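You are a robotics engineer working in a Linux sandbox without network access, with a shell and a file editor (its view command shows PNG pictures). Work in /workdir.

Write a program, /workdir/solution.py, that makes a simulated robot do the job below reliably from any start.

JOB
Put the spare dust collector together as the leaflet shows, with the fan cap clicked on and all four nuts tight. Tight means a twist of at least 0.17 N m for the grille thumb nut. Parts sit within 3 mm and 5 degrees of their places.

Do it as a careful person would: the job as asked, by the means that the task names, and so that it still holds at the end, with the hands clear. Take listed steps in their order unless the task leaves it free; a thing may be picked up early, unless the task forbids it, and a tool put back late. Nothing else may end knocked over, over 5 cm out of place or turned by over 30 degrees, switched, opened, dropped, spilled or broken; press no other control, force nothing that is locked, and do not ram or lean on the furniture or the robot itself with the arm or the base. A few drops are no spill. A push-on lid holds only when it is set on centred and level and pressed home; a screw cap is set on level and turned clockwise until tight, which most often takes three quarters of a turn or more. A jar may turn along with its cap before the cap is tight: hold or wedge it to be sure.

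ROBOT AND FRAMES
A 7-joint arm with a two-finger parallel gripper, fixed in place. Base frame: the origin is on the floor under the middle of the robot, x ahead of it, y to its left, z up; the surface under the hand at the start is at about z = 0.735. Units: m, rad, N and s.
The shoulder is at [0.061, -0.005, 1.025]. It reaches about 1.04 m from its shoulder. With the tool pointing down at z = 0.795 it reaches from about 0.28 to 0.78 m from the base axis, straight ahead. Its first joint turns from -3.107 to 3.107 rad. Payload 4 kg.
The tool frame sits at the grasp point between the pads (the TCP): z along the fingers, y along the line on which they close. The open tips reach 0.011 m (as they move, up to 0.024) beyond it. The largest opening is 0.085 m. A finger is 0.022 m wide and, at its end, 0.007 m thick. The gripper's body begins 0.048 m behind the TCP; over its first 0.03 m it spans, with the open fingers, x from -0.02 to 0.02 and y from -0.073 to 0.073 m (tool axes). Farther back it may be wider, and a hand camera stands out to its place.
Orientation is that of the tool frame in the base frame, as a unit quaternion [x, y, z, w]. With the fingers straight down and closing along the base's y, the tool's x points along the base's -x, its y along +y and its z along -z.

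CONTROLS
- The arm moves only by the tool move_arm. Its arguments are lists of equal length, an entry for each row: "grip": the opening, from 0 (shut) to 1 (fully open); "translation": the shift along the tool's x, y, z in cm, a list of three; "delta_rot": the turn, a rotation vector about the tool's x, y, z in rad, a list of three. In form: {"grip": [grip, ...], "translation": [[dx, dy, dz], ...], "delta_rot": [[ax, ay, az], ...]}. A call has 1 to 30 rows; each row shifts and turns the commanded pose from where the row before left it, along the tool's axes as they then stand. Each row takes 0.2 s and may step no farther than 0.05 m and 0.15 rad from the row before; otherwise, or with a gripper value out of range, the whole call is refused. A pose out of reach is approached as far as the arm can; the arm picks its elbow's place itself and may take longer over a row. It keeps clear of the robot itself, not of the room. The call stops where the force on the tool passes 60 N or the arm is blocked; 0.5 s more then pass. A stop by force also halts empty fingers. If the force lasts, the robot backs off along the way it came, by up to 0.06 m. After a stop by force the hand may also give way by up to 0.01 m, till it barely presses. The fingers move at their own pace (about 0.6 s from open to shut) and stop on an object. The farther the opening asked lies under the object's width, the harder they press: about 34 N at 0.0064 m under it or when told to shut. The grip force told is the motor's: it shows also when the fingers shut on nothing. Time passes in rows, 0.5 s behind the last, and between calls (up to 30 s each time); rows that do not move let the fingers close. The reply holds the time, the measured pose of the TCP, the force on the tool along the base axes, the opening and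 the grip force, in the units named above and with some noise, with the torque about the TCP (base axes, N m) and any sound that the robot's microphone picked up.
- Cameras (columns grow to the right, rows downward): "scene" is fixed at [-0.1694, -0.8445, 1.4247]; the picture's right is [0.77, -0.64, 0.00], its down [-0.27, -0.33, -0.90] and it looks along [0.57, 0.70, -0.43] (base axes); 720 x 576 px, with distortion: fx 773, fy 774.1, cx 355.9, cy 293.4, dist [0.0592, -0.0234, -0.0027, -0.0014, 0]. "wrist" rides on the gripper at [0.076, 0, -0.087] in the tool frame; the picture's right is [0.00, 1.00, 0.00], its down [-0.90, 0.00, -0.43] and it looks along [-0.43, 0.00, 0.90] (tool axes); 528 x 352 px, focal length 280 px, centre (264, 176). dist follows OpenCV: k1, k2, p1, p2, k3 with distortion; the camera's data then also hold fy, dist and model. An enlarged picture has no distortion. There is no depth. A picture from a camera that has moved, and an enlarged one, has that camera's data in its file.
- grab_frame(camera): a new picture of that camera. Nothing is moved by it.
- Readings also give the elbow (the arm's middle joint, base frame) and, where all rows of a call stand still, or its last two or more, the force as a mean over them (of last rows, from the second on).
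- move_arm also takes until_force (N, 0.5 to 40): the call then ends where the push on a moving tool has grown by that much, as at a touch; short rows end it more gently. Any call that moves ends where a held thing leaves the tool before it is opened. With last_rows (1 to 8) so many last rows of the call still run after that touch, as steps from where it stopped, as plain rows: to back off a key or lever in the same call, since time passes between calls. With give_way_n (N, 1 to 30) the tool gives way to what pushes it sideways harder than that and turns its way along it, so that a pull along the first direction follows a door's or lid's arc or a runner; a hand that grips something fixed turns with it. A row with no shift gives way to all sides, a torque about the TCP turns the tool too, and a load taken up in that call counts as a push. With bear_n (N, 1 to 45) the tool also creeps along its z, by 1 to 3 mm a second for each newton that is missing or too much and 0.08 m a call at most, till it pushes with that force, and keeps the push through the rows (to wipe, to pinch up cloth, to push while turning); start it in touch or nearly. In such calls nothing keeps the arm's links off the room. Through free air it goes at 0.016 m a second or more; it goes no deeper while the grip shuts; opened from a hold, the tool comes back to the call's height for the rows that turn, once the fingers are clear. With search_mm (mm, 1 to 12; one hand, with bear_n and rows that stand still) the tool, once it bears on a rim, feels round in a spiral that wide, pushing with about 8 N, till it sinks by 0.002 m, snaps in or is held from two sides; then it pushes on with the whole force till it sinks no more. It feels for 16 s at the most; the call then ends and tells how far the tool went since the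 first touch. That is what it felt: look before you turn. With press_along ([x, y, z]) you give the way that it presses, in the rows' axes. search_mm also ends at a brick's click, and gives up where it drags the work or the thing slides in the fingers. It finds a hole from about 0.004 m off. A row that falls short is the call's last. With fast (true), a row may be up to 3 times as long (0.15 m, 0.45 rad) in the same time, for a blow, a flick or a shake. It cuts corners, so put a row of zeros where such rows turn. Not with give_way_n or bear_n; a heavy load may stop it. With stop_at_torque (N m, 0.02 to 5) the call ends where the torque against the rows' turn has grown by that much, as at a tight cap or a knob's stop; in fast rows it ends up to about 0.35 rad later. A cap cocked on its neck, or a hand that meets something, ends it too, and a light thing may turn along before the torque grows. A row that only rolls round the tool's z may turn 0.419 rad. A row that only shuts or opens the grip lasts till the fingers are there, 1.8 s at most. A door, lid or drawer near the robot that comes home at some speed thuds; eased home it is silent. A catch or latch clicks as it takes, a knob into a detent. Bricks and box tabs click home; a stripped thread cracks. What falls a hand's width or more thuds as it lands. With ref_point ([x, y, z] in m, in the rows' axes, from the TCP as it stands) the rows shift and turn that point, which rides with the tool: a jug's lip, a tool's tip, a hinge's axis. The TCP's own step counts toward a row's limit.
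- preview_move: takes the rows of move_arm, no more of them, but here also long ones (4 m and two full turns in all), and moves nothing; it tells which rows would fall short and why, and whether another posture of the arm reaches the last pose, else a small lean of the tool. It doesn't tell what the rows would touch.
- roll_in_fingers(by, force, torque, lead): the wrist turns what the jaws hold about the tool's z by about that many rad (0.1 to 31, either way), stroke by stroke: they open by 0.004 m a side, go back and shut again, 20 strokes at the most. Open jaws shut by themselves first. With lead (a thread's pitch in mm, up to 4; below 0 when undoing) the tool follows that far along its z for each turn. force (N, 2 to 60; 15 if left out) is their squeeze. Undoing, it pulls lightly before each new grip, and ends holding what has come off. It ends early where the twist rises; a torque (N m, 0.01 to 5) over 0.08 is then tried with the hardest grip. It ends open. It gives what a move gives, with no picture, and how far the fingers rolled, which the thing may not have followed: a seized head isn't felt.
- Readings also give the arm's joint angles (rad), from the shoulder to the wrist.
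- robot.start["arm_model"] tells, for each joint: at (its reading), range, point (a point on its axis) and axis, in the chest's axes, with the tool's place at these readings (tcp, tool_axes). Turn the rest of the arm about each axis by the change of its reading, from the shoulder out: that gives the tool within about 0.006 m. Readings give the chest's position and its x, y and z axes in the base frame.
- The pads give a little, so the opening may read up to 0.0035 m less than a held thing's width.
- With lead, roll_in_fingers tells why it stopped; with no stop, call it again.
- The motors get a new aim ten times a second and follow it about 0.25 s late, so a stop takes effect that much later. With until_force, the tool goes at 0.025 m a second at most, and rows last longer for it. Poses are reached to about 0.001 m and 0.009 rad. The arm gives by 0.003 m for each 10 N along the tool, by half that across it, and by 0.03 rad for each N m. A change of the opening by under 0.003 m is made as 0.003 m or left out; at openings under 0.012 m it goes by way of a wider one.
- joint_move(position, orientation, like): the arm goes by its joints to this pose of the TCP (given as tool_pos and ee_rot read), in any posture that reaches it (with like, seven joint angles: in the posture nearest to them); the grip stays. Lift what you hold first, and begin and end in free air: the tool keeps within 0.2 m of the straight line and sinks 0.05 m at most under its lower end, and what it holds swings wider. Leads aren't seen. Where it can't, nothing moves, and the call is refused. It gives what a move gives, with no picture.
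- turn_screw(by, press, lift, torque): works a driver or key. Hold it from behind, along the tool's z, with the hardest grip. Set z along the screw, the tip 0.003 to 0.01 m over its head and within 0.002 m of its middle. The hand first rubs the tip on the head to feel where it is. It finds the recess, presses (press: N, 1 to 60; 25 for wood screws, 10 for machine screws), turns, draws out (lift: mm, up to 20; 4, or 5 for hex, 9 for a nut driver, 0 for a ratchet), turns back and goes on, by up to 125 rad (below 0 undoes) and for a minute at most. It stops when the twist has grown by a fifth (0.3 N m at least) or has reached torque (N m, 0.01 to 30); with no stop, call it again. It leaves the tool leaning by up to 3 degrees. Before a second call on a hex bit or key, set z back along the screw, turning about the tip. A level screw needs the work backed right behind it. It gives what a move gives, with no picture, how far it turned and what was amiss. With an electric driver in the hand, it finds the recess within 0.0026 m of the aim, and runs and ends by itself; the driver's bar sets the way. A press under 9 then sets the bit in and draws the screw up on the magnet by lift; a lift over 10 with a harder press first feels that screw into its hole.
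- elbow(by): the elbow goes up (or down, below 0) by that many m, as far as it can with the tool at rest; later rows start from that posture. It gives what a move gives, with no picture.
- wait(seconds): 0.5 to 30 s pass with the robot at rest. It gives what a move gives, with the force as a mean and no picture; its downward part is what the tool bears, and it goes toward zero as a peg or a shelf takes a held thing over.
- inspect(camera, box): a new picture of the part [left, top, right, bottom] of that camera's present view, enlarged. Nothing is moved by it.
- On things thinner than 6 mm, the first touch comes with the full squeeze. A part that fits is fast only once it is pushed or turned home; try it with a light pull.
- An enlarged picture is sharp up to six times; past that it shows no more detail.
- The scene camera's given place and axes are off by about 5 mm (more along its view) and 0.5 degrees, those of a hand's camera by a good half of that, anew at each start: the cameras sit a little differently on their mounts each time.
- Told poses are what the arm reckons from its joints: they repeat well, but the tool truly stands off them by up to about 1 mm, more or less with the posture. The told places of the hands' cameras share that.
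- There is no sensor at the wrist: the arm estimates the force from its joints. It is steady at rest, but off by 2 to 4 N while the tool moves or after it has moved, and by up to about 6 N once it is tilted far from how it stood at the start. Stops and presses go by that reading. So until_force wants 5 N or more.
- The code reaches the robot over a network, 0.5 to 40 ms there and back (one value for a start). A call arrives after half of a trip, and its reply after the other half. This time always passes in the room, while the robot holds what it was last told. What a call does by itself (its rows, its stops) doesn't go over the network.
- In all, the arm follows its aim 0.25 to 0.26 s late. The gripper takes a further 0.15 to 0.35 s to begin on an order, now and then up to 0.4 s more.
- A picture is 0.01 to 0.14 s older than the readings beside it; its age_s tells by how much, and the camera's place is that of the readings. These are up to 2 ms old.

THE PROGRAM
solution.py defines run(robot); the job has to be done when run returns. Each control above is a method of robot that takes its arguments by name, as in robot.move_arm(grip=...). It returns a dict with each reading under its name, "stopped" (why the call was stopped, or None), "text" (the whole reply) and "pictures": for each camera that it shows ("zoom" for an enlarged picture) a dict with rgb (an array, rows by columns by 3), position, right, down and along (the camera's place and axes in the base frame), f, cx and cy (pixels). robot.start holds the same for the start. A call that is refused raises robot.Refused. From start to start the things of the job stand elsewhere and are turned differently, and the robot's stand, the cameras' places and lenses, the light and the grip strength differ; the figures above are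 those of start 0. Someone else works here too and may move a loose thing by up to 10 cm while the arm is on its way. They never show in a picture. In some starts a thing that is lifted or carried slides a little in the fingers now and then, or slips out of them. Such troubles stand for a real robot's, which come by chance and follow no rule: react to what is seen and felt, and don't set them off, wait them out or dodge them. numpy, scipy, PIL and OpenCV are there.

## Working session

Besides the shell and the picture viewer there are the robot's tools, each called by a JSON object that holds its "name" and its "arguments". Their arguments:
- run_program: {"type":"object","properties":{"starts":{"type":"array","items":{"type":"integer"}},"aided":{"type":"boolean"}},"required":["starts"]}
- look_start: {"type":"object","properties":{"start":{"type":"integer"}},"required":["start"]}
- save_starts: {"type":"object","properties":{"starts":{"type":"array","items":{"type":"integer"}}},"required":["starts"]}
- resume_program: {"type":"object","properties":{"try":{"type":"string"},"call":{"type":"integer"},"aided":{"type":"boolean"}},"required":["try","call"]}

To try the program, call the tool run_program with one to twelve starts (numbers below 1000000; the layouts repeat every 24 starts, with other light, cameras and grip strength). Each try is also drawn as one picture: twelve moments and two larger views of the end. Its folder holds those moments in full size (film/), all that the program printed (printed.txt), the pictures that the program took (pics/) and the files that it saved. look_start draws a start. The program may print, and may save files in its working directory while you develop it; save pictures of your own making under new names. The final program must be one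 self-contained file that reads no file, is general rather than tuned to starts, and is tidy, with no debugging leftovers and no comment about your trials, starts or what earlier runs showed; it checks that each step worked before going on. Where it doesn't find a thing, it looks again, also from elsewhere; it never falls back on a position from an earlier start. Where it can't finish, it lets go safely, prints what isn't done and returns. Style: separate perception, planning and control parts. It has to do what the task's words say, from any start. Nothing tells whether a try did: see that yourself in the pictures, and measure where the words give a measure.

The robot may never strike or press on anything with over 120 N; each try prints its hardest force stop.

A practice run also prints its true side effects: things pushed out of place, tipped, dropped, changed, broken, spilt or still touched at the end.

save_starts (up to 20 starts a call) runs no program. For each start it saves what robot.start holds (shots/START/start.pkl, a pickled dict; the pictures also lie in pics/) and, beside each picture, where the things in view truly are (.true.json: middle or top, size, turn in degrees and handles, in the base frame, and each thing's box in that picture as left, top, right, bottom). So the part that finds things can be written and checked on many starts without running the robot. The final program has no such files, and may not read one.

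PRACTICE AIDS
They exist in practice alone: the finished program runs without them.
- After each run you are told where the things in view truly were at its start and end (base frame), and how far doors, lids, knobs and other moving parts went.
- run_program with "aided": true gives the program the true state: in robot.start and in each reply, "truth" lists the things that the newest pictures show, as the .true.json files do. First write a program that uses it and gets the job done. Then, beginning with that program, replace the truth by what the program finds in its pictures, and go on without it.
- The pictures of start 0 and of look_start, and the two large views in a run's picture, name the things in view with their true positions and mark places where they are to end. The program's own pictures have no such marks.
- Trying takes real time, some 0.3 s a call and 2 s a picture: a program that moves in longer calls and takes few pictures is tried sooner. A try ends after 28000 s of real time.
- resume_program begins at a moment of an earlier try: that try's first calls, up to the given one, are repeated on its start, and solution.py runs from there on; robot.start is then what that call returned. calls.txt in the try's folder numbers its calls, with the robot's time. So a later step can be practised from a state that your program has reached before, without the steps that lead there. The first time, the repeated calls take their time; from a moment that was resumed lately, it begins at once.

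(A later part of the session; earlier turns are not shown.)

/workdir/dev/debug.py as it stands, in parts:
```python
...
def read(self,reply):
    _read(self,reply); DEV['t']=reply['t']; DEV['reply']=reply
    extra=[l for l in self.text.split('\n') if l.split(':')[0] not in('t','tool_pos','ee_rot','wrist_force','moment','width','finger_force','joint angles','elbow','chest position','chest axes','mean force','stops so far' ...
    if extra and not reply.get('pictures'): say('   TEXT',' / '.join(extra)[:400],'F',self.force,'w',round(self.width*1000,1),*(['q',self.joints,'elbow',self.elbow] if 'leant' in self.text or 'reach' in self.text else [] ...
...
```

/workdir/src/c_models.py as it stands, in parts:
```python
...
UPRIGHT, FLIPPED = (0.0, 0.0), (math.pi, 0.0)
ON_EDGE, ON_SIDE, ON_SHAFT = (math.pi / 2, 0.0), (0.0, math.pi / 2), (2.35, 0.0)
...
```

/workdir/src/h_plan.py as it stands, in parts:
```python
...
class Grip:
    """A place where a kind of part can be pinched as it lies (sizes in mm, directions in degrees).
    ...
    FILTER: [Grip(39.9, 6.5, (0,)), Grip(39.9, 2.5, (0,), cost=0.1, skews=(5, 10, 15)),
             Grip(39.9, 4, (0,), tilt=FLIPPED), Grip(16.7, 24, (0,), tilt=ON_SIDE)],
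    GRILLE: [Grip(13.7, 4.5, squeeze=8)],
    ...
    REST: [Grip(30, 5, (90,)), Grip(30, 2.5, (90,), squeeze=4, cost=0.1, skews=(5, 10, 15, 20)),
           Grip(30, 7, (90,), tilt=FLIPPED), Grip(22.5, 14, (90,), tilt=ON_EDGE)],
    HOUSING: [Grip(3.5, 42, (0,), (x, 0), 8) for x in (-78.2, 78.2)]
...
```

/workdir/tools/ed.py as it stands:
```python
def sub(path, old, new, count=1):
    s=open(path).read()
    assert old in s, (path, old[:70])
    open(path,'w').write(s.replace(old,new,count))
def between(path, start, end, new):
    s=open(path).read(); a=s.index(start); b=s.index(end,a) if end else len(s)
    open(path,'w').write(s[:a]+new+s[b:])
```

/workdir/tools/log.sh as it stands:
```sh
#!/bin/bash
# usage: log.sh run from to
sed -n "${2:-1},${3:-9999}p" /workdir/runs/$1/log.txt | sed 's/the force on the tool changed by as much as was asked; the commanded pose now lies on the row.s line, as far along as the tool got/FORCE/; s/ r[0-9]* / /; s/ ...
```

```bash
cd /workdir && python3 - <<'E'
exec(open('tools/ed.py').read())
H='src/h_plan.py'
sub(H,'''Grip(39.9, 4, (0,), tilt=FLIPPED), Grip(16.7, 24, (0,), tilt=ON_SIDE)],''','''Grip(16.7, 24, (0,), tilt=ON_SIDE),
             *[Grip(39.9, 4, (0,), (0, y), tilt=FLIPPED) for y in (-28, 28)]],''')
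sub(H,'''Grip(30, 7, (90,), tilt=FLIPPED), Grip(22.5, 14, (90,), tilt=ON_EDGE)],''','''Grip(22.5, 14, (90,), tilt=ON_EDGE), *[Grip(30, 6, (90,), (x, 0), tilt=FLIPPED) for x in (-22, 22)]],''')
E
python3 tools/t_right.py 12 | grep -E "filter|rest"; tools/build.sh dev/debug.py dev/upset.py
```

```text
filter [ 0. 90.] pitch -28 lean 57 left 33 drop 0.0 r0.51 0.5s | pitch -28 lean 57 left 33 drop 0.0 r0.51 0.3s
filter [180.   0.] pitch -38 lean 64 left 78 drop 0.0 r0.52 0.1s | pitch 62 lean 57 left 61 drop 0.0 r0.52 0.3s
filter [180.   0.] pitch 62 lean 57 left 61 drop 0.0 r0.52 0.4s | pitch -28 lean 64 left 88 drop 0.0 r0.52 0.1s
wrist rest [90.  0.] pitch 30 lean 49 left 41 drop 0.0 r0.57 0.2s | pitch 15 lean 49 left 41 drop 0.0 r0.36 0.3s
wrist rest [180.   0.] NONE 3
wrist rest [180.   0.] NONE 3
2337 solution.py
```

{"name": "run_program", "arguments": {"starts": [96,106,97,101,102,104,105,110], "aided": true}}

```text
start 96: the program ran to its end; ended at 208 s after 110 calls; force stops 0; side effects: none; picture: runs/024_start96/film.png
truly, at the start (base frame, m): dust collector housing middle [0.65, 0.175, 0.784], turned -173.0 degrees; fan motor middle [0.539, 0.423, 0.76], turned -89.0 degrees; fan wheel middle [0.656, 0.455, 0.747], turned -35.0 degrees; spacer sleeve middle [0.708, 0.003, 0.764], turned 108.0 degrees; spacer sleeve middle [0.727, -0.074, 0.764], turned 99.0 degrees; spacer sleeve middle [0.726, 0.304, 0.76], turned 115.0 degrees; spacer sleeve middle [0.614, -0.155, 0.764], turned 71.0 degrees; filter frame middle [0.681, 0.615, 0.75], turned -89.0 degrees; pleated filter middle [0.539, 0.615, 0.747], turned 1.0 degrees; pleated filter middle [0.519, -0.131, 0.747], turned -38.0 degrees; slotted grille middle [0.745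, -0.202, 0.756], turned -169.0 degrees; wrist rest middle [0.751, 0.449, 0.751], turned -89.0 degrees; fan cap middle [0.502, 0.568, 0.744], turned 144.0 degrees; grille thumb nut middle [0.578, 0.016, 0.746], turned -92.0 degrees; grille thumb nut middle [0.597, -0.05, 0.746], turned 73.0 degrees; grille thumb nut middle [0.522, 0.017, 0.746], turned -92.0 degrees
truly, at the end (base frame, m): dust collector housing middle [0.65, 0.175, 0.784], turned -173.0 degrees; fan motor middle [0.539, 0.423, 0.76], turned -89.0 degrees; fan wheel middle [0.656, 0.455, 0.747], turned -35.0 degrees; spacer sleeve middle [0.708, 0.003, 0.764], turned 108.0 degrees; spacer sleeve middle [0.727, -0.074, 0.764], turned 99.0 degrees; spacer sleeve middle [0.726, 0.304, 0.76], turned 115.0 degrees; spacer sleeve middle [0.614, -0.155, 0.764], turned 71.0 degrees; filter frame middle [0.681, 0.615, 0.75], turned -89.0 degrees; pleated filter middle [0.539, 0.615, 0.747], turned 1.0 degrees; pleated filter middle [0.519, -0.131, 0.747], turned -38.0 degrees; slotted grille middle [0.745, -0.202, 0.756], turned -169.0 degrees; wrist rest middle [0.751, 0.449, 0.751], turned -89.0 degrees; fan cap middle [0.502, 0.568, 0.744], turned 144.0 degrees; grille thumb nut middle [0.578, 0.016, 0.746], turned -92.0 degrees; grille thumb nut middle [0.597, -0.05, 0.746], turned 73.0 degrees; grille thumb nut middle [0.522, 0.017, 0.746], turned -92.0 degrees
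Stopped because the housing was not found.
Not done: motor, fan wheel, fan cap, spacer sleeve, spacer sleeve, spacer sleeve, spacer sleeve, filter frame, filter, filter, grille, thumb nut, thumb nut, thumb nut, thumb nut, wrist rest.

start 106: the program ran to its end; ended at 348 s after 217 calls; force stops 0; side effects: none; picture: runs/024_start106/film.png
truly, at the start (base frame, m): dust collector housing middle [0.588, 0.104, 0.784], turned -42.0 degrees; fan motor middle [0.583, 0.424, 0.76], turned -92.0 degrees; fan wheel middle [0.717, 0.332, 0.748], turned -92.0 degrees; spacer sleeve middle [0.766, 0.069, 0.76], turned 163.0 degrees; spacer sleeve middle [0.738, -0.133, 0.764], turned 63.0 degrees; spacer sleeve middle [0.738, -0.001, 0.76], turned -39.0 degrees; spacer sleeve middle [0.666, -0.134, 0.764], turned -80.0 degrees; filter frame middle [0.738, 0.5, 0.75], turned -92.0 degrees; pleated filter middle [0.586, 0.546, 0.747], turned 147.0 degrees; pleated filter middle [0.603, -0.315, 0.747], turned 0.0 degrees; slotted grille middle [0.752, -0.254, 0.756], turned -97.0 degrees; wrist rest middle [0.8, 0.332, 0.751], turned -92.0 degrees; fan cap middle [0.516, 0.331, 0.74], turned 161.0 degrees; grille thumb nut middle [0.643, -0.098, 0.746], turned -90.0 degrees; grille thumb nut middle [0.629, -0.195, 0.746], turned -19.0 degrees; grille thumb nut middle [0.594, -0.074, 0.746], turned -22.0 degrees
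truly, at the end (base frame, m): dust collector housing middle [0.588, 0.104, 0.784], turned -42.0 degrees; fan motor middle [0.413, 0.485, 0.755], turned 150.0 degrees; fan wheel middle [0.358, -0.076, 0.743], turned 176.0 degrees; spacer sleeve middle [0.766, 0.069, 0.76], turned 163.0 degrees; spacer sleeve middle [0.738, -0.134, 0.764], turned 63.0 degrees; spacer sleeve middle [0.738, -0.001, 0.76], turned -39.0 degrees; spacer sleeve middle [0.439, -0.26, 0.743], turned -30.0 degrees; filter frame middle [0.738, 0.5, 0.75], turned -92.0 degrees; pleated filter middle [0.586, 0.546, 0.747], turned 147.0 degrees; pleated filter middle [0.411, 0.248, 0.743], turned 155.0 degrees; slotted grille middle [0.752, -0.255, 0.756], turned -97.0 degrees; wrist rest middle [0.781, 0.332, 0.751], turned -93.0 degrees; fan cap middle [0.516, 0.331, 0.74], turned 161.0 degrees; grille thumb nut middle [0.643, -0.099, 0.746], turned -90.0 degrees; grille thumb nut middle [0.629, -0.196, 0.746], turned -19.0 degrees; grille thumb nut middle [0.477, -0.318, 0.748], turned -49.0 degrees
Not done: motor, fan wheel, fan cap, spacer sleeve, spacer sleeve, spacer sleeve, spacer sleeve, filter frame, filter, filter, grille, thumb nut, thumb nut, thumb nut, thumb nut, wrist rest.

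start 97: the program ran to its end; ended at 404 s after 242 calls; force stops 0; side effects: none; picture: runs/024_start97/film.png
truly, at the start (base frame, m): dust collector housing middle [0.555, 0.133, 0.784], turned 137.0 degrees; fan motor middle [0.444, 0.389, 0.757], turned 31.0 degrees; fan wheel middle [0.679, 0.379, 0.747], turned -90.0 degrees; spacer sleeve middle [0.718, 0.067, 0.76], turned 23.0 degrees; spacer sleeve middle [0.687, -0.14, 0.764], turned -46.0 degrees; spacer sleeve middle [0.736, 0.157, 0.76], turned 2.0 degrees; spacer sleeve middle [0.582, -0.232, 0.764], turned -132.0 degrees; filter frame middle [0.695, 0.548, 0.75], turned -90.0 degrees; pleated filter middle [0.553, 0.55, 0.747], turned 0.0 degrees; pleated filter middle [0.52, -0.274, 0.747], turned 0.0 degrees; slotted grille middle [0.695, -0.248, 0.756], turned -90.0 degrees; wrist rest middle [0.763, 0.382, 0.751], turned -90.0 degrees; fan cap middle [0.442, 0.525, 0.74], turned -137.0 degrees; grille thumb nut middle [0.593, -0.058, 0.746], turned 127.0 degrees; grille thumb nut middle [0.741, -0.102, 0.746], turned 116.0 degrees; grille thumb nut middle [0.537, -0.048, 0.746], turned -90.0 degrees
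truly, at the end (base frame, m): dust collector housing middle [0.555, 0.133, 0.784], turned 137.0 degrees; fan motor middle [0.554, 0.376, 0.759], turned 122.0 degrees; fan wheel middle [0.404, 0.168, 0.743], turned -71.0 degrees; spacer sleeve middle [0.718, 0.067, 0.76], turned 23.0 degrees; spacer sleeve middle [0.687, -0.14, 0.764], turned -46.0 degrees; spacer sleeve middle [0.736, 0.157, 0.76], turned 2.0 degrees; spacer sleeve middle [0.414, -0.129, 0.743], turned 150.0 degrees; filter frame middle [0.695, 0.548, 0.75], turned -90.0 degrees; pleated filter middle [0.553, 0.55, 0.747], turned 0.0 degrees; pleated filter middle [0.382, 0.302, 0.743], turned 113.0 degrees; slotted grille middle [0.695, -0.248, 0.756], turned -90.0 degrees; wrist rest middle [0.387, -0.213, 0.747], turned -79.0 degrees; fan cap middle [0.349, 0.478, 0.745], turned 58.0 degrees; grille thumb nut middle [0.593, -0.058, 0.746], turned 127.0 degrees; grille thumb nut middle [0.741, -0.102, 0.746], turned 116.0 degrees; grille thumb nut middle [0.537, -0.048, 0.746], turned -90.0 degrees
Not done: motor, fan wheel, fan cap, spacer sleeve, spacer sleeve, spacer sleeve, spacer sleeve, filter frame, filter, filter, grille, thumb nut, thumb nut, thumb nut, thumb nut, wrist rest.

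start 101: the program ran to its end; ended at 357 s after 228 calls; force stops 0; side effects: none; picture: runs/024_start101/film.png
truly, at the start (base frame, m): dust collector housing middle [0.638, 0.111, 0.784], turned -17.0 degrees; fan motor middle [0.338, 0.408, 0.757], turned -126.0 degrees; fan wheel middle [0.625, 0.327, 0.747], turned -101.0 degrees; spacer sleeve middle [0.773, 0.107, 0.76], turned 170.0 degrees; spacer sleeve middle [0.589, -0.179, 0.764], turned 52.0 degrees; spacer sleeve middle [0.771, -0.081, 0.764], turned 73.0 degrees; spacer sleeve middle [0.691, -0.144, 0.764], turned 167.0 degrees; filter frame middle [0.695, 0.498, 0.75], turned -90.0 degrees; pleated filter middle [0.562, 0.513, 0.747], turned 15.0 degrees; pleated filter middle [0.562, -0.29, 0.747], turned -80.0 degrees; slotted grille middle [0.732, -0.315, 0.756], turned 79.0 degrees; wrist rest middle [0.763, 0.332, 0.751], turned -90.0 degrees; fan cap middle [0.347, 0.271, 0.74], turned -57.0 degrees; grille thumb nut middle [0.593, -0.098, 0.746], turned -90.0 degrees; grille thumb nut middle [0.596, -0.217, 0.746], turned -179.0 degrees; grille thumb nut middle [0.382, -0.307, 0.742], turned 180.0 degrees
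truly, at the end (base frame, m): dust collector housing middle [0.638, 0.111, 0.784], turned -17.0 degrees; fan motor middle [0.349, 0.503, 0.755], turned 60.0 degrees; fan wheel middle [0.495, 0.162, 0.743], turned 110.0 degrees; spacer sleeve middle [0.773, 0.107, 0.76], turned 170.0 degrees; spacer sleeve middle [0.42, -0.177, 0.743], turned 150.0 degrees; spacer sleeve middle [0.771, -0.081, 0.764], turned 73.0 degrees; spacer sleeve middle [0.691, -0.144, 0.764], turned 167.0 degrees; filter frame middle [0.695, 0.498, 0.75], turned -90.0 degrees; pleated filter middle [0.562, 0.513, 0.747], turned 15.0 degrees; pleated filter middle [0.433, 0.006, 0.743], turned -86.0 degrees; slotted grille middle [0.732, -0.315, 0.756], turned 79.0 degrees; wrist rest middle [0.297, 0.324, 0.75], turned -124.0 degrees; fan cap middle [0.347, 0.271, 0.74], turned -57.0 degrees; grille thumb nut middle [0.593, -0.098, 0.746], turned -90.0 degrees; grille thumb nut middle [0.596, -0.217, 0.746], turned -179.0 degrees; grille thumb nut middle [0.339, -0.288, 0.742], turned 151.0 degrees
Not done: motor, fan wheel, fan cap, spacer sleeve, spacer sleeve, spacer sleeve, spacer sleeve, filter frame, filter, filter, grille, thumb nut, thumb nut, thumb nut, thumb nut, wrist rest.

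start 102: the program ran to its end; ended at 414 s after 287 calls; force stops 0; side effects: none; picture: runs/024_start102/film.png
truly, at the start (base frame, m): dust collector housing middle [0.643, 0.079, 0.784], turned 146.0 degrees; fan motor middle [0.41, 0.28, 0.757], turned -7.0 degrees; fan wheel middle [0.679, 0.329, 0.747], turned -90.0 degrees; spacer sleeve middle [0.776, -0.111, 0.764], turned -136.0 degrees; spacer sleeve middle [0.684, -0.159, 0.764], turned -169.0 degrees; spacer sleeve middle [0.65, -0.083, 0.764], turned 124.0 degrees; spacer sleeve middle [0.73, -0.147, 0.764], turned 84.0 degrees; filter frame middle [0.695, 0.498, 0.75], turned -90.0 degrees; pleated filter middle [0.57, 0.456, 0.747], turned -13.0 degrees; pleated filter middle [0.565, -0.337, 0.747], turned -158.0 degrees; slotted grille middle [0.728, -0.322, 0.756], turned -157.0 degrees; wrist rest middle [0.763, 0.332, 0.751], turned -90.0 degrees; fan cap middle [0.429, 0.469, 0.74], turned -141.0 degrees; grille thumb nut middle [0.593, -0.098, 0.746], turned -90.0 degrees; grille thumb nut middle [0.593, -0.156, 0.746], turned -90.0 degrees; grille thumb nut middle [0.546, -0.196, 0.746], turned 10.0 degrees
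truly, at the end (base frame, m): dust collector housing middle [0.643, 0.079, 0.784], turned 146.0 degrees; fan motor middle [0.411, 0.342, 0.757], turned -8.0 degrees; fan wheel middle [0.411, 0.161, 0.743], turned 142.0 degrees; spacer sleeve middle [0.776, -0.111, 0.764], turned -136.0 degrees; spacer sleeve middle [0.684, -0.159, 0.764], turned -169.0 degrees; spacer sleeve middle [0.408, -0.236, 0.743], turned 150.0 degrees; spacer sleeve middle [0.73, -0.147, 0.764], turned 84.0 degrees; filter frame middle [0.695, 0.498, 0.75], turned -90.0 degrees; pleated filter middle [0.57, 0.456, 0.747], turned -13.0 degrees; pleated filter middle [0.377, -0.143, 0.743], turned -64.0 degrees; slotted grille middle [0.728, -0.322, 0.756], turned -157.0 degrees; wrist rest middle [0.332, 0.436, 0.747], turned -71.0 degrees; fan cap middle [0.537, 0.341, 0.744], turned -152.0 degrees; grille thumb nut middle [0.593, -0.098, 0.746], turned -90.0 degrees; grille thumb nut middle [0.593, -0.156, 0.746], turned -90.0 degrees; grille thumb nut middle [0.546, -0.196, 0.746], turned 10.0 degrees
Not done: motor, fan wheel, fan cap, spacer sleeve, spacer sleeve, spacer sleeve, spacer sleeve, filter frame, filter, filter, grille, thumb nut, thumb nut, thumb nut, thumb nut, wrist rest.

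start 104: the program ran to its end; ended at 345 s after 208 calls; force stops 0; side effects: none; picture: runs/024_start104/film.png
truly, at the start (base frame, m): dust collector housing middle [0.55, -0.067, 0.784], turned 13.0 degrees; fan motor middle [0.518, 0.155, 0.76], turned 1.0 degrees; fan wheel middle [0.679, 0.179, 0.747], turned -90.0 degrees; spacer sleeve middle [0.785, -0.058, 0.76], turned -118.0 degrees; spacer sleeve middle [0.769, -0.325, 0.764], turned 155.0 degrees; spacer sleeve middle [0.729, -0.123, 0.76], turned -168.0 degrees; spacer sleeve middle [0.67, -0.334, 0.764], turned 0.0 degrees; filter frame middle [0.695, 0.348, 0.75], turned -90.0 degrees; pleated filter middle [0.561, 0.264, 0.747], turned -166.0 degrees; pleated filter middle [0.548, -0.487, 0.747], turned 67.0 degrees; slotted grille middle [0.766, -0.479, 0.756], turned 95.0 degrees; wrist rest middle [0.763, 0.182, 0.751], turned -90.0 degrees; fan cap middle [0.407, 0.152, 0.74], turned 24.0 degrees; grille thumb nut middle [0.593, -0.248, 0.746], turned -90.0 degrees; grille thumb nut middle [0.631, -0.306, 0.746], turned 24.0 degrees; grille thumb nut middle [0.547, -0.381, 0.746], turned -100.0 degrees
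truly, at the end (base frame, m): dust collector housing middle [0.55, -0.067, 0.784], turned 13.0 degrees; fan motor middle [0.383, -0.273, 0.755], turned -79.0 degrees; fan wheel middle [0.378, 0.306, 0.743], turned 109.0 degrees; spacer sleeve middle [0.785, -0.058, 0.76], turned -118.0 degrees; spacer sleeve middle [0.769, -0.325, 0.764], turned 155.0 degrees; spacer sleeve middle [0.305, -0.481, 0.743], turned 120.0 degrees; spacer sleeve middle [0.67, -0.334, 0.764], turned 0.0 degrees; filter frame middle [0.695, 0.348, 0.75], turned -90.0 degrees; pleated filter middle [0.576, 0.186, 0.747], turned -162.0 degrees; pleated filter middle [0.548, -0.487, 0.747], turned 67.0 degrees; slotted grille middle [0.766, -0.479, 0.756], turned 95.0 degrees; wrist rest middle [0.256, 0.366, 0.747], turned 151.0 degrees; fan cap middle [0.407, 0.152, 0.74], turned 24.0 degrees; grille thumb nut middle [0.593, -0.248, 0.746], turned -90.0 degrees; grille thumb nut middle [0.631, -0.306, 0.746], turned 24.0 degrees; grille thumb nut middle [0.547, -0.381, 0.746], turned -100.0 degrees
Not done: motor, fan wheel, fan cap, spacer sleeve, spacer sleeve, spacer sleeve, spacer sleeve, filter frame, filter, filter, grille, thumb nut, thumb nut, thumb nut, thumb nut, wrist rest.

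start 105: the program ran to its end; ended at 414 s after 250 calls; force stops 0; side effects: none; picture: runs/024_start105/film.png
truly, at the start (base frame, m): dust collector housing middle [0.711, 0.004, 0.784], turned 139.0 degrees; fan motor middle [0.6, 0.208, 0.76], turned -90.0 degrees; fan wheel middle [0.729, 0.229, 0.747], turned -90.0 degrees; spacer sleeve middle [0.681, -0.185, 0.764], turned -142.0 degrees; spacer sleeve middle [0.733, -0.277, 0.764], turned 173.0 degrees; spacer sleeve middle [0.81, -0.177, 0.764], turned 176.0 degrees; spacer sleeve middle [0.651, -0.25, 0.764], turned -115.0 degrees; filter frame middle [0.726, 0.393, 0.75], turned 72.0 degrees; pleated filter middle [0.448, 0.227, 0.743], turned -172.0 degrees; pleated filter middle [0.603, -0.415, 0.747], turned 0.0 degrees; slotted grille middle [0.791, -0.435, 0.756], turned -47.0 degrees; wrist rest middle [0.813, 0.232, 0.751], turned -90.0 degrees; fan cap middle [0.577, 0.398, 0.744], turned -97.0 degrees; grille thumb nut middle [0.642, -0.31, 0.746], turned -144.0 degrees; grille thumb nut middle [0.689, -0.28, 0.746], turned 161.0 degrees; grille thumb nut middle [0.617, -0.172, 0.746], turned -110.0 degrees
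truly, at the end (base frame, m): dust collector housing middle [0.711, 0.004, 0.784], turned 139.0 degrees; fan motor middle [0.473, -0.348, 0.755], turned 60.0 degrees; fan wheel middle [0.439, 0.042, 0.743], turned -101.0 degrees; spacer sleeve middle [0.681, -0.185, 0.764], turned -142.0 degrees; spacer sleeve middle [0.733, -0.277, 0.764], turned 173.0 degrees; spacer sleeve middle [0.81, -0.177, 0.764], turned 176.0 degrees; spacer sleeve middle [0.492, -0.211, 0.743], turned 150.0 degrees; filter frame middle [0.726, 0.393, 0.75], turned 72.0 degrees; pleated filter middle [0.472, 0.291, 0.743], turned -180.0 degrees; pleated filter middle [0.603, -0.415, 0.747], turned 0.0 degrees; slotted grille middle [0.791, -0.435, 0.756], turned -47.0 degrees; wrist rest middle [0.383, -0.441, 0.747], turned 116.0 degrees; grille thumb nut middle [0.642, -0.31, 0.746], turned -144.0 degrees; grille thumb nut middle [0.689, -0.28, 0.746], turned 161.0 degrees; grille thumb nut middle [0.617, -0.172, 0.746], turned -110.0 degrees; grille thumb nut middle [0.474, -0.062, 0.748], turned -14.0 degrees
Not done: motor, fan wheel, fan cap, spacer sleeve, spacer sleeve, spacer sleeve, spacer sleeve, filter frame, filter, filter, grille, thumb nut, thumb nut, thumb nut, thumb nut, wrist rest.

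start 110: the program ran to its end; ended at 435 s after 256 calls; force stops 0; side effects: none; picture: runs/024_start110/film.png
truly, at the start (base frame, m): dust collector housing middle [0.596, 0.111, 0.784], turned -174.0 degrees; fan motor middle [0.556, 0.378, 0.76], turned 156.0 degrees; fan wheel middle [0.679, 0.329, 0.747], turned -90.0 degrees; spacer sleeve middle [0.73, 0.111, 0.76], turned 142.0 degrees; spacer sleeve middle [0.768, -0.151, 0.764], turned -176.0 degrees; spacer sleeve middle [0.757, -0.012, 0.76], turned -162.0 degrees; spacer sleeve middle [0.662, -0.189, 0.764], turned -118.0 degrees; filter frame middle [0.695, 0.498, 0.75], turned -90.0 degrees; pleated filter middle [0.553, 0.5, 0.747], turned 0.0 degrees; pleated filter middle [0.56, -0.239, 0.747], turned 8.0 degrees; slotted grille middle [0.725, -0.316, 0.756], turned -8.0 degrees; wrist rest middle [0.763, 0.332, 0.751], turned -90.0 degrees; fan cap middle [0.398, 0.381, 0.74], turned 131.0 degrees; grille thumb nut middle [0.626, -0.159, 0.746], turned -95.0 degrees; grille thumb nut middle [0.705, -0.132, 0.746], turned -105.0 degrees; grille thumb nut middle [0.498, -0.323, 0.746], turned -133.0 degrees
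truly, at the end (base frame, m): dust collector housing middle [0.596, 0.111, 0.784], turned -174.0 degrees; fan motor middle [0.394, 0.255, 0.755], turned -60.0 degrees; fan wheel middle [0.393, 0.143, 0.743], turned -142.0 degrees; spacer sleeve middle [0.73, 0.111, 0.76], turned 142.0 degrees; spacer sleeve middle [0.768, -0.151, 0.764], turned -176.0 degrees; spacer sleeve middle [0.757, -0.012, 0.76], turned -162.0 degrees; spacer sleeve middle [0.33, 0.468, 0.743], turned 60.0 degrees; filter frame middle [0.695, 0.498, 0.75], turned -90.0 degrees; pleated filter middle [0.553, 0.5, 0.747], turned 0.0 degrees; pleated filter middle [0.411, -0.241, 0.755], turned -170.0 degrees; slotted grille middle [0.725, -0.316, 0.756], turned -8.0 degrees; wrist rest middle [0.313, 0.335, 0.747], turned 152.0 degrees; fan cap middle [0.469, 0.205, 0.74], turned -43.0 degrees; grille thumb nut middle [0.626, -0.159, 0.746], turned -95.0 degrees; grille thumb nut middle [0.705, -0.132, 0.746], turned -105.0 degrees; grille thumb nut middle [0.498, -0.323, 0.746], turned -133.0 degrees
Not done: motor, fan wheel, fan cap, spacer sleeve, spacer sleeve, spacer sleeve, spacer sleeve, filter frame, filter, filter, grille, thumb nut, thumb nut, thumb nut, thumb nut, wrist rest.
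```

```bash
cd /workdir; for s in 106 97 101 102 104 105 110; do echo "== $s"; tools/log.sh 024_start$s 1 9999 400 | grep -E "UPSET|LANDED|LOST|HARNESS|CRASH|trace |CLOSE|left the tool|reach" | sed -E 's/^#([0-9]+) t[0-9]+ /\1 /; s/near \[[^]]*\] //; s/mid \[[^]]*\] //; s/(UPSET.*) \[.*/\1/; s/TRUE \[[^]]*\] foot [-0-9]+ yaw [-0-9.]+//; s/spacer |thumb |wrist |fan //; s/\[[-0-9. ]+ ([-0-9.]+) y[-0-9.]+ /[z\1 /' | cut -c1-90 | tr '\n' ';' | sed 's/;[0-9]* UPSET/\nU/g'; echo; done
```

```text
== 106
62 UPSET sleeve 90 0;65 LANDED v65 sleeve moved 1  tilt 90;71 trace False sleeve  tilt 90;73 CLOSE v73 sleeve tilt 90
U motor 126 0;91 LANDED v91 motor moved 5  tilt 90;97 trace True motor [z19.2 t90.1]  tilt 90;99 CLOSE v99 motor tilt 90
U filter 80 1;121 LANDED v121 filter moved 17  tilt 0;127 trace False filter  tilt 0;129 CLOSE v129 filter tilt 0
U wheel 126 0;151 LANDED v151 wheel moved 63  tilt 0;157 trace True wheel [z-0.7 t0.1]  tilt 0;159 CLOSE v159 wheel tilt 0
U nut 90 0;178 LANDED v178 nut moved 4  tilt 90;184 trace True nut [z11.4 t89.8]  tilt 90;186 CLOSE v186 nut tilt 90;195 TEXT stopped in row 4: the held thing left the tool; the commanded pose is now the mea;195 HARNESS setback rest the arm was stopped on its way;203 trace True rest [z5.4 t2.4]  tilt 0;207 HARNESS setback cap the fingers met something beside the fan cap;215 trace True cap [z0.1 t1.9]  tilt 0;
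== 97
65 UPSET cap 126 0;69 LANDED v69 cap moved 16  tilt 90;75 trace True cap [z10.5 t80.6]  tilt 90;77 CLOSE v77 cap tilt 90
U sleeve 90 0;98 LANDED v98 sleeve moved 4  tilt 90;104 trace False sleeve  tilt 90;106 CLOSE v106 sleeve tilt 90
U wheel 126 0;125 LANDED v125 wheel moved 55  tilt 0;131 trace True wheel [z0.6 t0.3]  tilt 0;133 CLOSE v133 wheel tilt 0
U motor 90 0;153 LANDED v153 motor moved 1  tilt 90;159 trace True motor [z24.1 t90.1]  tilt 90;161 CLOSE v161 motor tilt 90
U rest 74 1;195 LANDED v195 rest moved 49  tilt 180;201 trace True rest [z0.2 t1.1]  tilt 180;203 CLOSE v203 rest tilt 180;205 HARNESS setback nut the thumb nut is not where it was;213 trace True nut [z4.0 t4.3]  tilt 0;228 TEXT out of reach, approached as far as the arm can: row 11 (row 11: joint 6 at its en
U filter 80 1;232 LANDED v232 filter moved 20  tilt 0;238 trace True filter [z-0.4 t1.9]  tilt 0;240 CLOSE v240 filter tilt 0;
== 101
50 HARNESS setback cap the fan cap is not where it was;58 trace True cap [z0.7 t1.5]  tilt 0
U wheel 126 0;79 LANDED v79 wheel moved 61  tilt 0;85 trace True wheel [z-0.5 t0.2]  tilt 0;87 CLOSE v87 wheel tilt 0
U filter 80 1;107 LANDED v107 filter moved 9  tilt 0;113 trace True filter [z-0.1 t1.6]  tilt 0;115 CLOSE v115 filter tilt 0
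U sleeve 90 0;135 LANDED v135 sleeve moved 3  tilt 90;141 trace False sleeve  tilt 90;143 CLOSE v143 sleeve tilt 90
U impossible nut 3
U motor 90 0;177 LANDED v177 motor moved 0  tilt 90;183 trace True motor [z19.8 t89.9]  tilt 90;185 CLOSE v185 motor tilt 90
U rest 74 1;218 LANDED v218 rest moved 33  tilt 90;224 trace True rest [z2.1 t9.8]  tilt 90;226 CLOSE v226 rest tilt 90;
== 102
113 HARNESS setback motor the motor is not where it was;121 trace True motor [z-1.8 t0.7]  tilt 0
U sleeve 90 0;140 LANDED v140 sleeve moved 2  tilt 90;146 trace False sleeve  tilt 90;148 CLOSE v148 sleeve tilt 90;150 HARNESS setback nut the thumb nut is not where it was;158 trace True nut [z-0.3 t1.8]  tilt 0
U rest 74 1;192 LANDED v192 rest moved 9  tilt 0;199 trace True rest [z2.3 t2.2]  tilt 0;201 CLOSE v201 rest tilt 0
U cap 126 0;221 LANDED v221 cap moved 13  tilt 180;227 trace True cap [z6.4 t11.2]  tilt 180;229 CLOSE v229 cap tilt 180
U wheel 126 0;251 LANDED v251 wheel moved 10  tilt 0;257 trace True wheel [z0.1 t0.8]  tilt 0;259 CLOSE v259 wheel tilt 0
U filter 80 1;277 LANDED v277 filter moved 11  tilt 0;283 trace True filter [z1.4 t4.0]  tilt 0;285 CLOSE v285 filter tilt 0;
== 104
63 UPSET rest 126 0;66 LANDED v66 rest moved 74  tilt 180;72 trace True rest [z1.0 t7.4]  tilt 180;74 CLOSE v74 rest tilt 180
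U motor 126 0;97 LANDED v97 motor moved 44  tilt 90;103 trace True motor [z20.8 t90.5]  tilt 90;105 CLOSE v105 motor tilt 90
U wheel 126 0;126 LANDED v126 wheel moved 51  tilt 0;132 trace True wheel [z0.6 t0.5]  tilt 0;134 CLOSE v134 wheel tilt 0
U nut 90 0;156 LOST nut;158 HARNESS setback cap the fan cap is not where it was;167 trace True cap [z1.4 t2.3]  tilt 0
U sleeve 90 0;185 LANDED v185 sleeve moved 1  tilt 90;191 trace False sleeve  tilt 90;193 CLOSE v193 sleeve tilt 90;198 HARNESS setback filter the filter is not between the fingers;206 trace True filter [z4.3 t0.9]  tilt 0;
== 105
86 UPSET rest 74 1;89 LANDED v89 rest moved 22  tilt 0;95 trace True rest [z0.6 t0.4]  tilt 0;97 CLOSE v97 rest tilt 0;102 HARNESS setback filter the filter is not between the fingers;111 trace True filter [z-0.4 t0.7]  tilt 0
U cap 126 0;133 LANDED v133 cap moved 72  tilt 0;139 trace True cap [z0.4 t2.8]  tilt 0;141 CLOSE v141 cap tilt 0
U motor 90 0;161 LANDED v161 motor moved 1  tilt 90;167 trace True motor [z20.0 t89.9]  tilt 90;169 CLOSE v169 motor tilt 90
U nut 90 0;190 LOST nut
U sleeve 90 0;210 LANDED v210 sleeve moved 2  tilt 90;216 trace False sleeve  tilt 90;218 CLOSE v218 sleeve tilt 90
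U wheel 126 0;240 LANDED v240 wheel moved 23  tilt 0;246 trace True wheel [z-0.2 t0.2]  tilt 0;248 CLOSE v248 wheel tilt 0;
== 110
63 UPSET sleeve 90 0;66 LANDED v66 sleeve moved 2  tilt 90;72 trace False sleeve  tilt 90;74 CLOSE v74 sleeve tilt 90
U filter 126 0;94 LANDED v94 filter moved 61  tilt 90;100 trace False filter  tilt 90;102 CLOSE v102 filter tilt 90
U rest 126 0;140 LANDED v140 rest moved 53  tilt 180;146 trace True rest [z0.6 t4.3]  tilt 180;148 CLOSE v148 rest tilt 180
U cap 126 0;168 LANDED v168 cap moved 62  tilt 180;174 trace True cap [z1.3 t2.5]  tilt 180;176 CLOSE v176 cap tilt 180
U nut 126 0;197 LOST nut
U motor 90 0;217 LANDED v217 motor moved 0  tilt 90;223 trace True motor [z18.8 t89.3]  tilt 90;225 CLOSE v225 motor tilt 90
U wheel 126 0;246 LANDED v246 wheel moved 3  tilt 0;252 trace True wheel [z1.5 t0.4]  tilt 0;254 CLOSE v254 wheel tilt 0;
```

```bash
cd /workdir; wc -l src/*.py dev/*.py tools/*; ls runs | tail -20
```

```text
   101 src/a_head.py
   188 src/b_shapes.py
   142 src/c_models.py
   212 src/d_fit.py
    58 src/e_part.py
    62 src/explore_lib.py
   247 src/f_find.py
    92 src/g_reach.py
   329 src/h_plan.py
   129 src/k_arm.py
   162 src/l_observer.py
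   208 src/m_hand.py
   321 src/p_job.py
    44 dev/collect.py
    18 dev/collect2.py
     9 dev/collect3.py
    93 dev/debug.py
    65 dev/phys1.py
    44 dev/phys2.py
    35 dev/phys3.py
    55 dev/upset.py
     3 tools/build.sh
     1 tools/cal19.npy
    20 tools/dev.py
     0 tools/dims.json
     7 tools/ed.py
   100 tools/fitdims.py
     3 tools/log.sh
    13 tools/mont.py
    26 tools/t_cal.py
    31 tools/t_det.py
     5 tools/t_loc0.py
    10 tools/t_map.py
    30 tools/t_plan.py
    25 tools/t_right.py
     8 tools/t_show.py
    45 tools/t_wall.py
  2941 total
023_start101
023_start102
023_start103
023_start104
023_start105
023_start106
023_start107
023_start110
023_start96
023_start97
023_start98
023_start99
024_start101
024_start102
024_start104
024_start105
024_start106
024_start110
024_start96
024_start97
```

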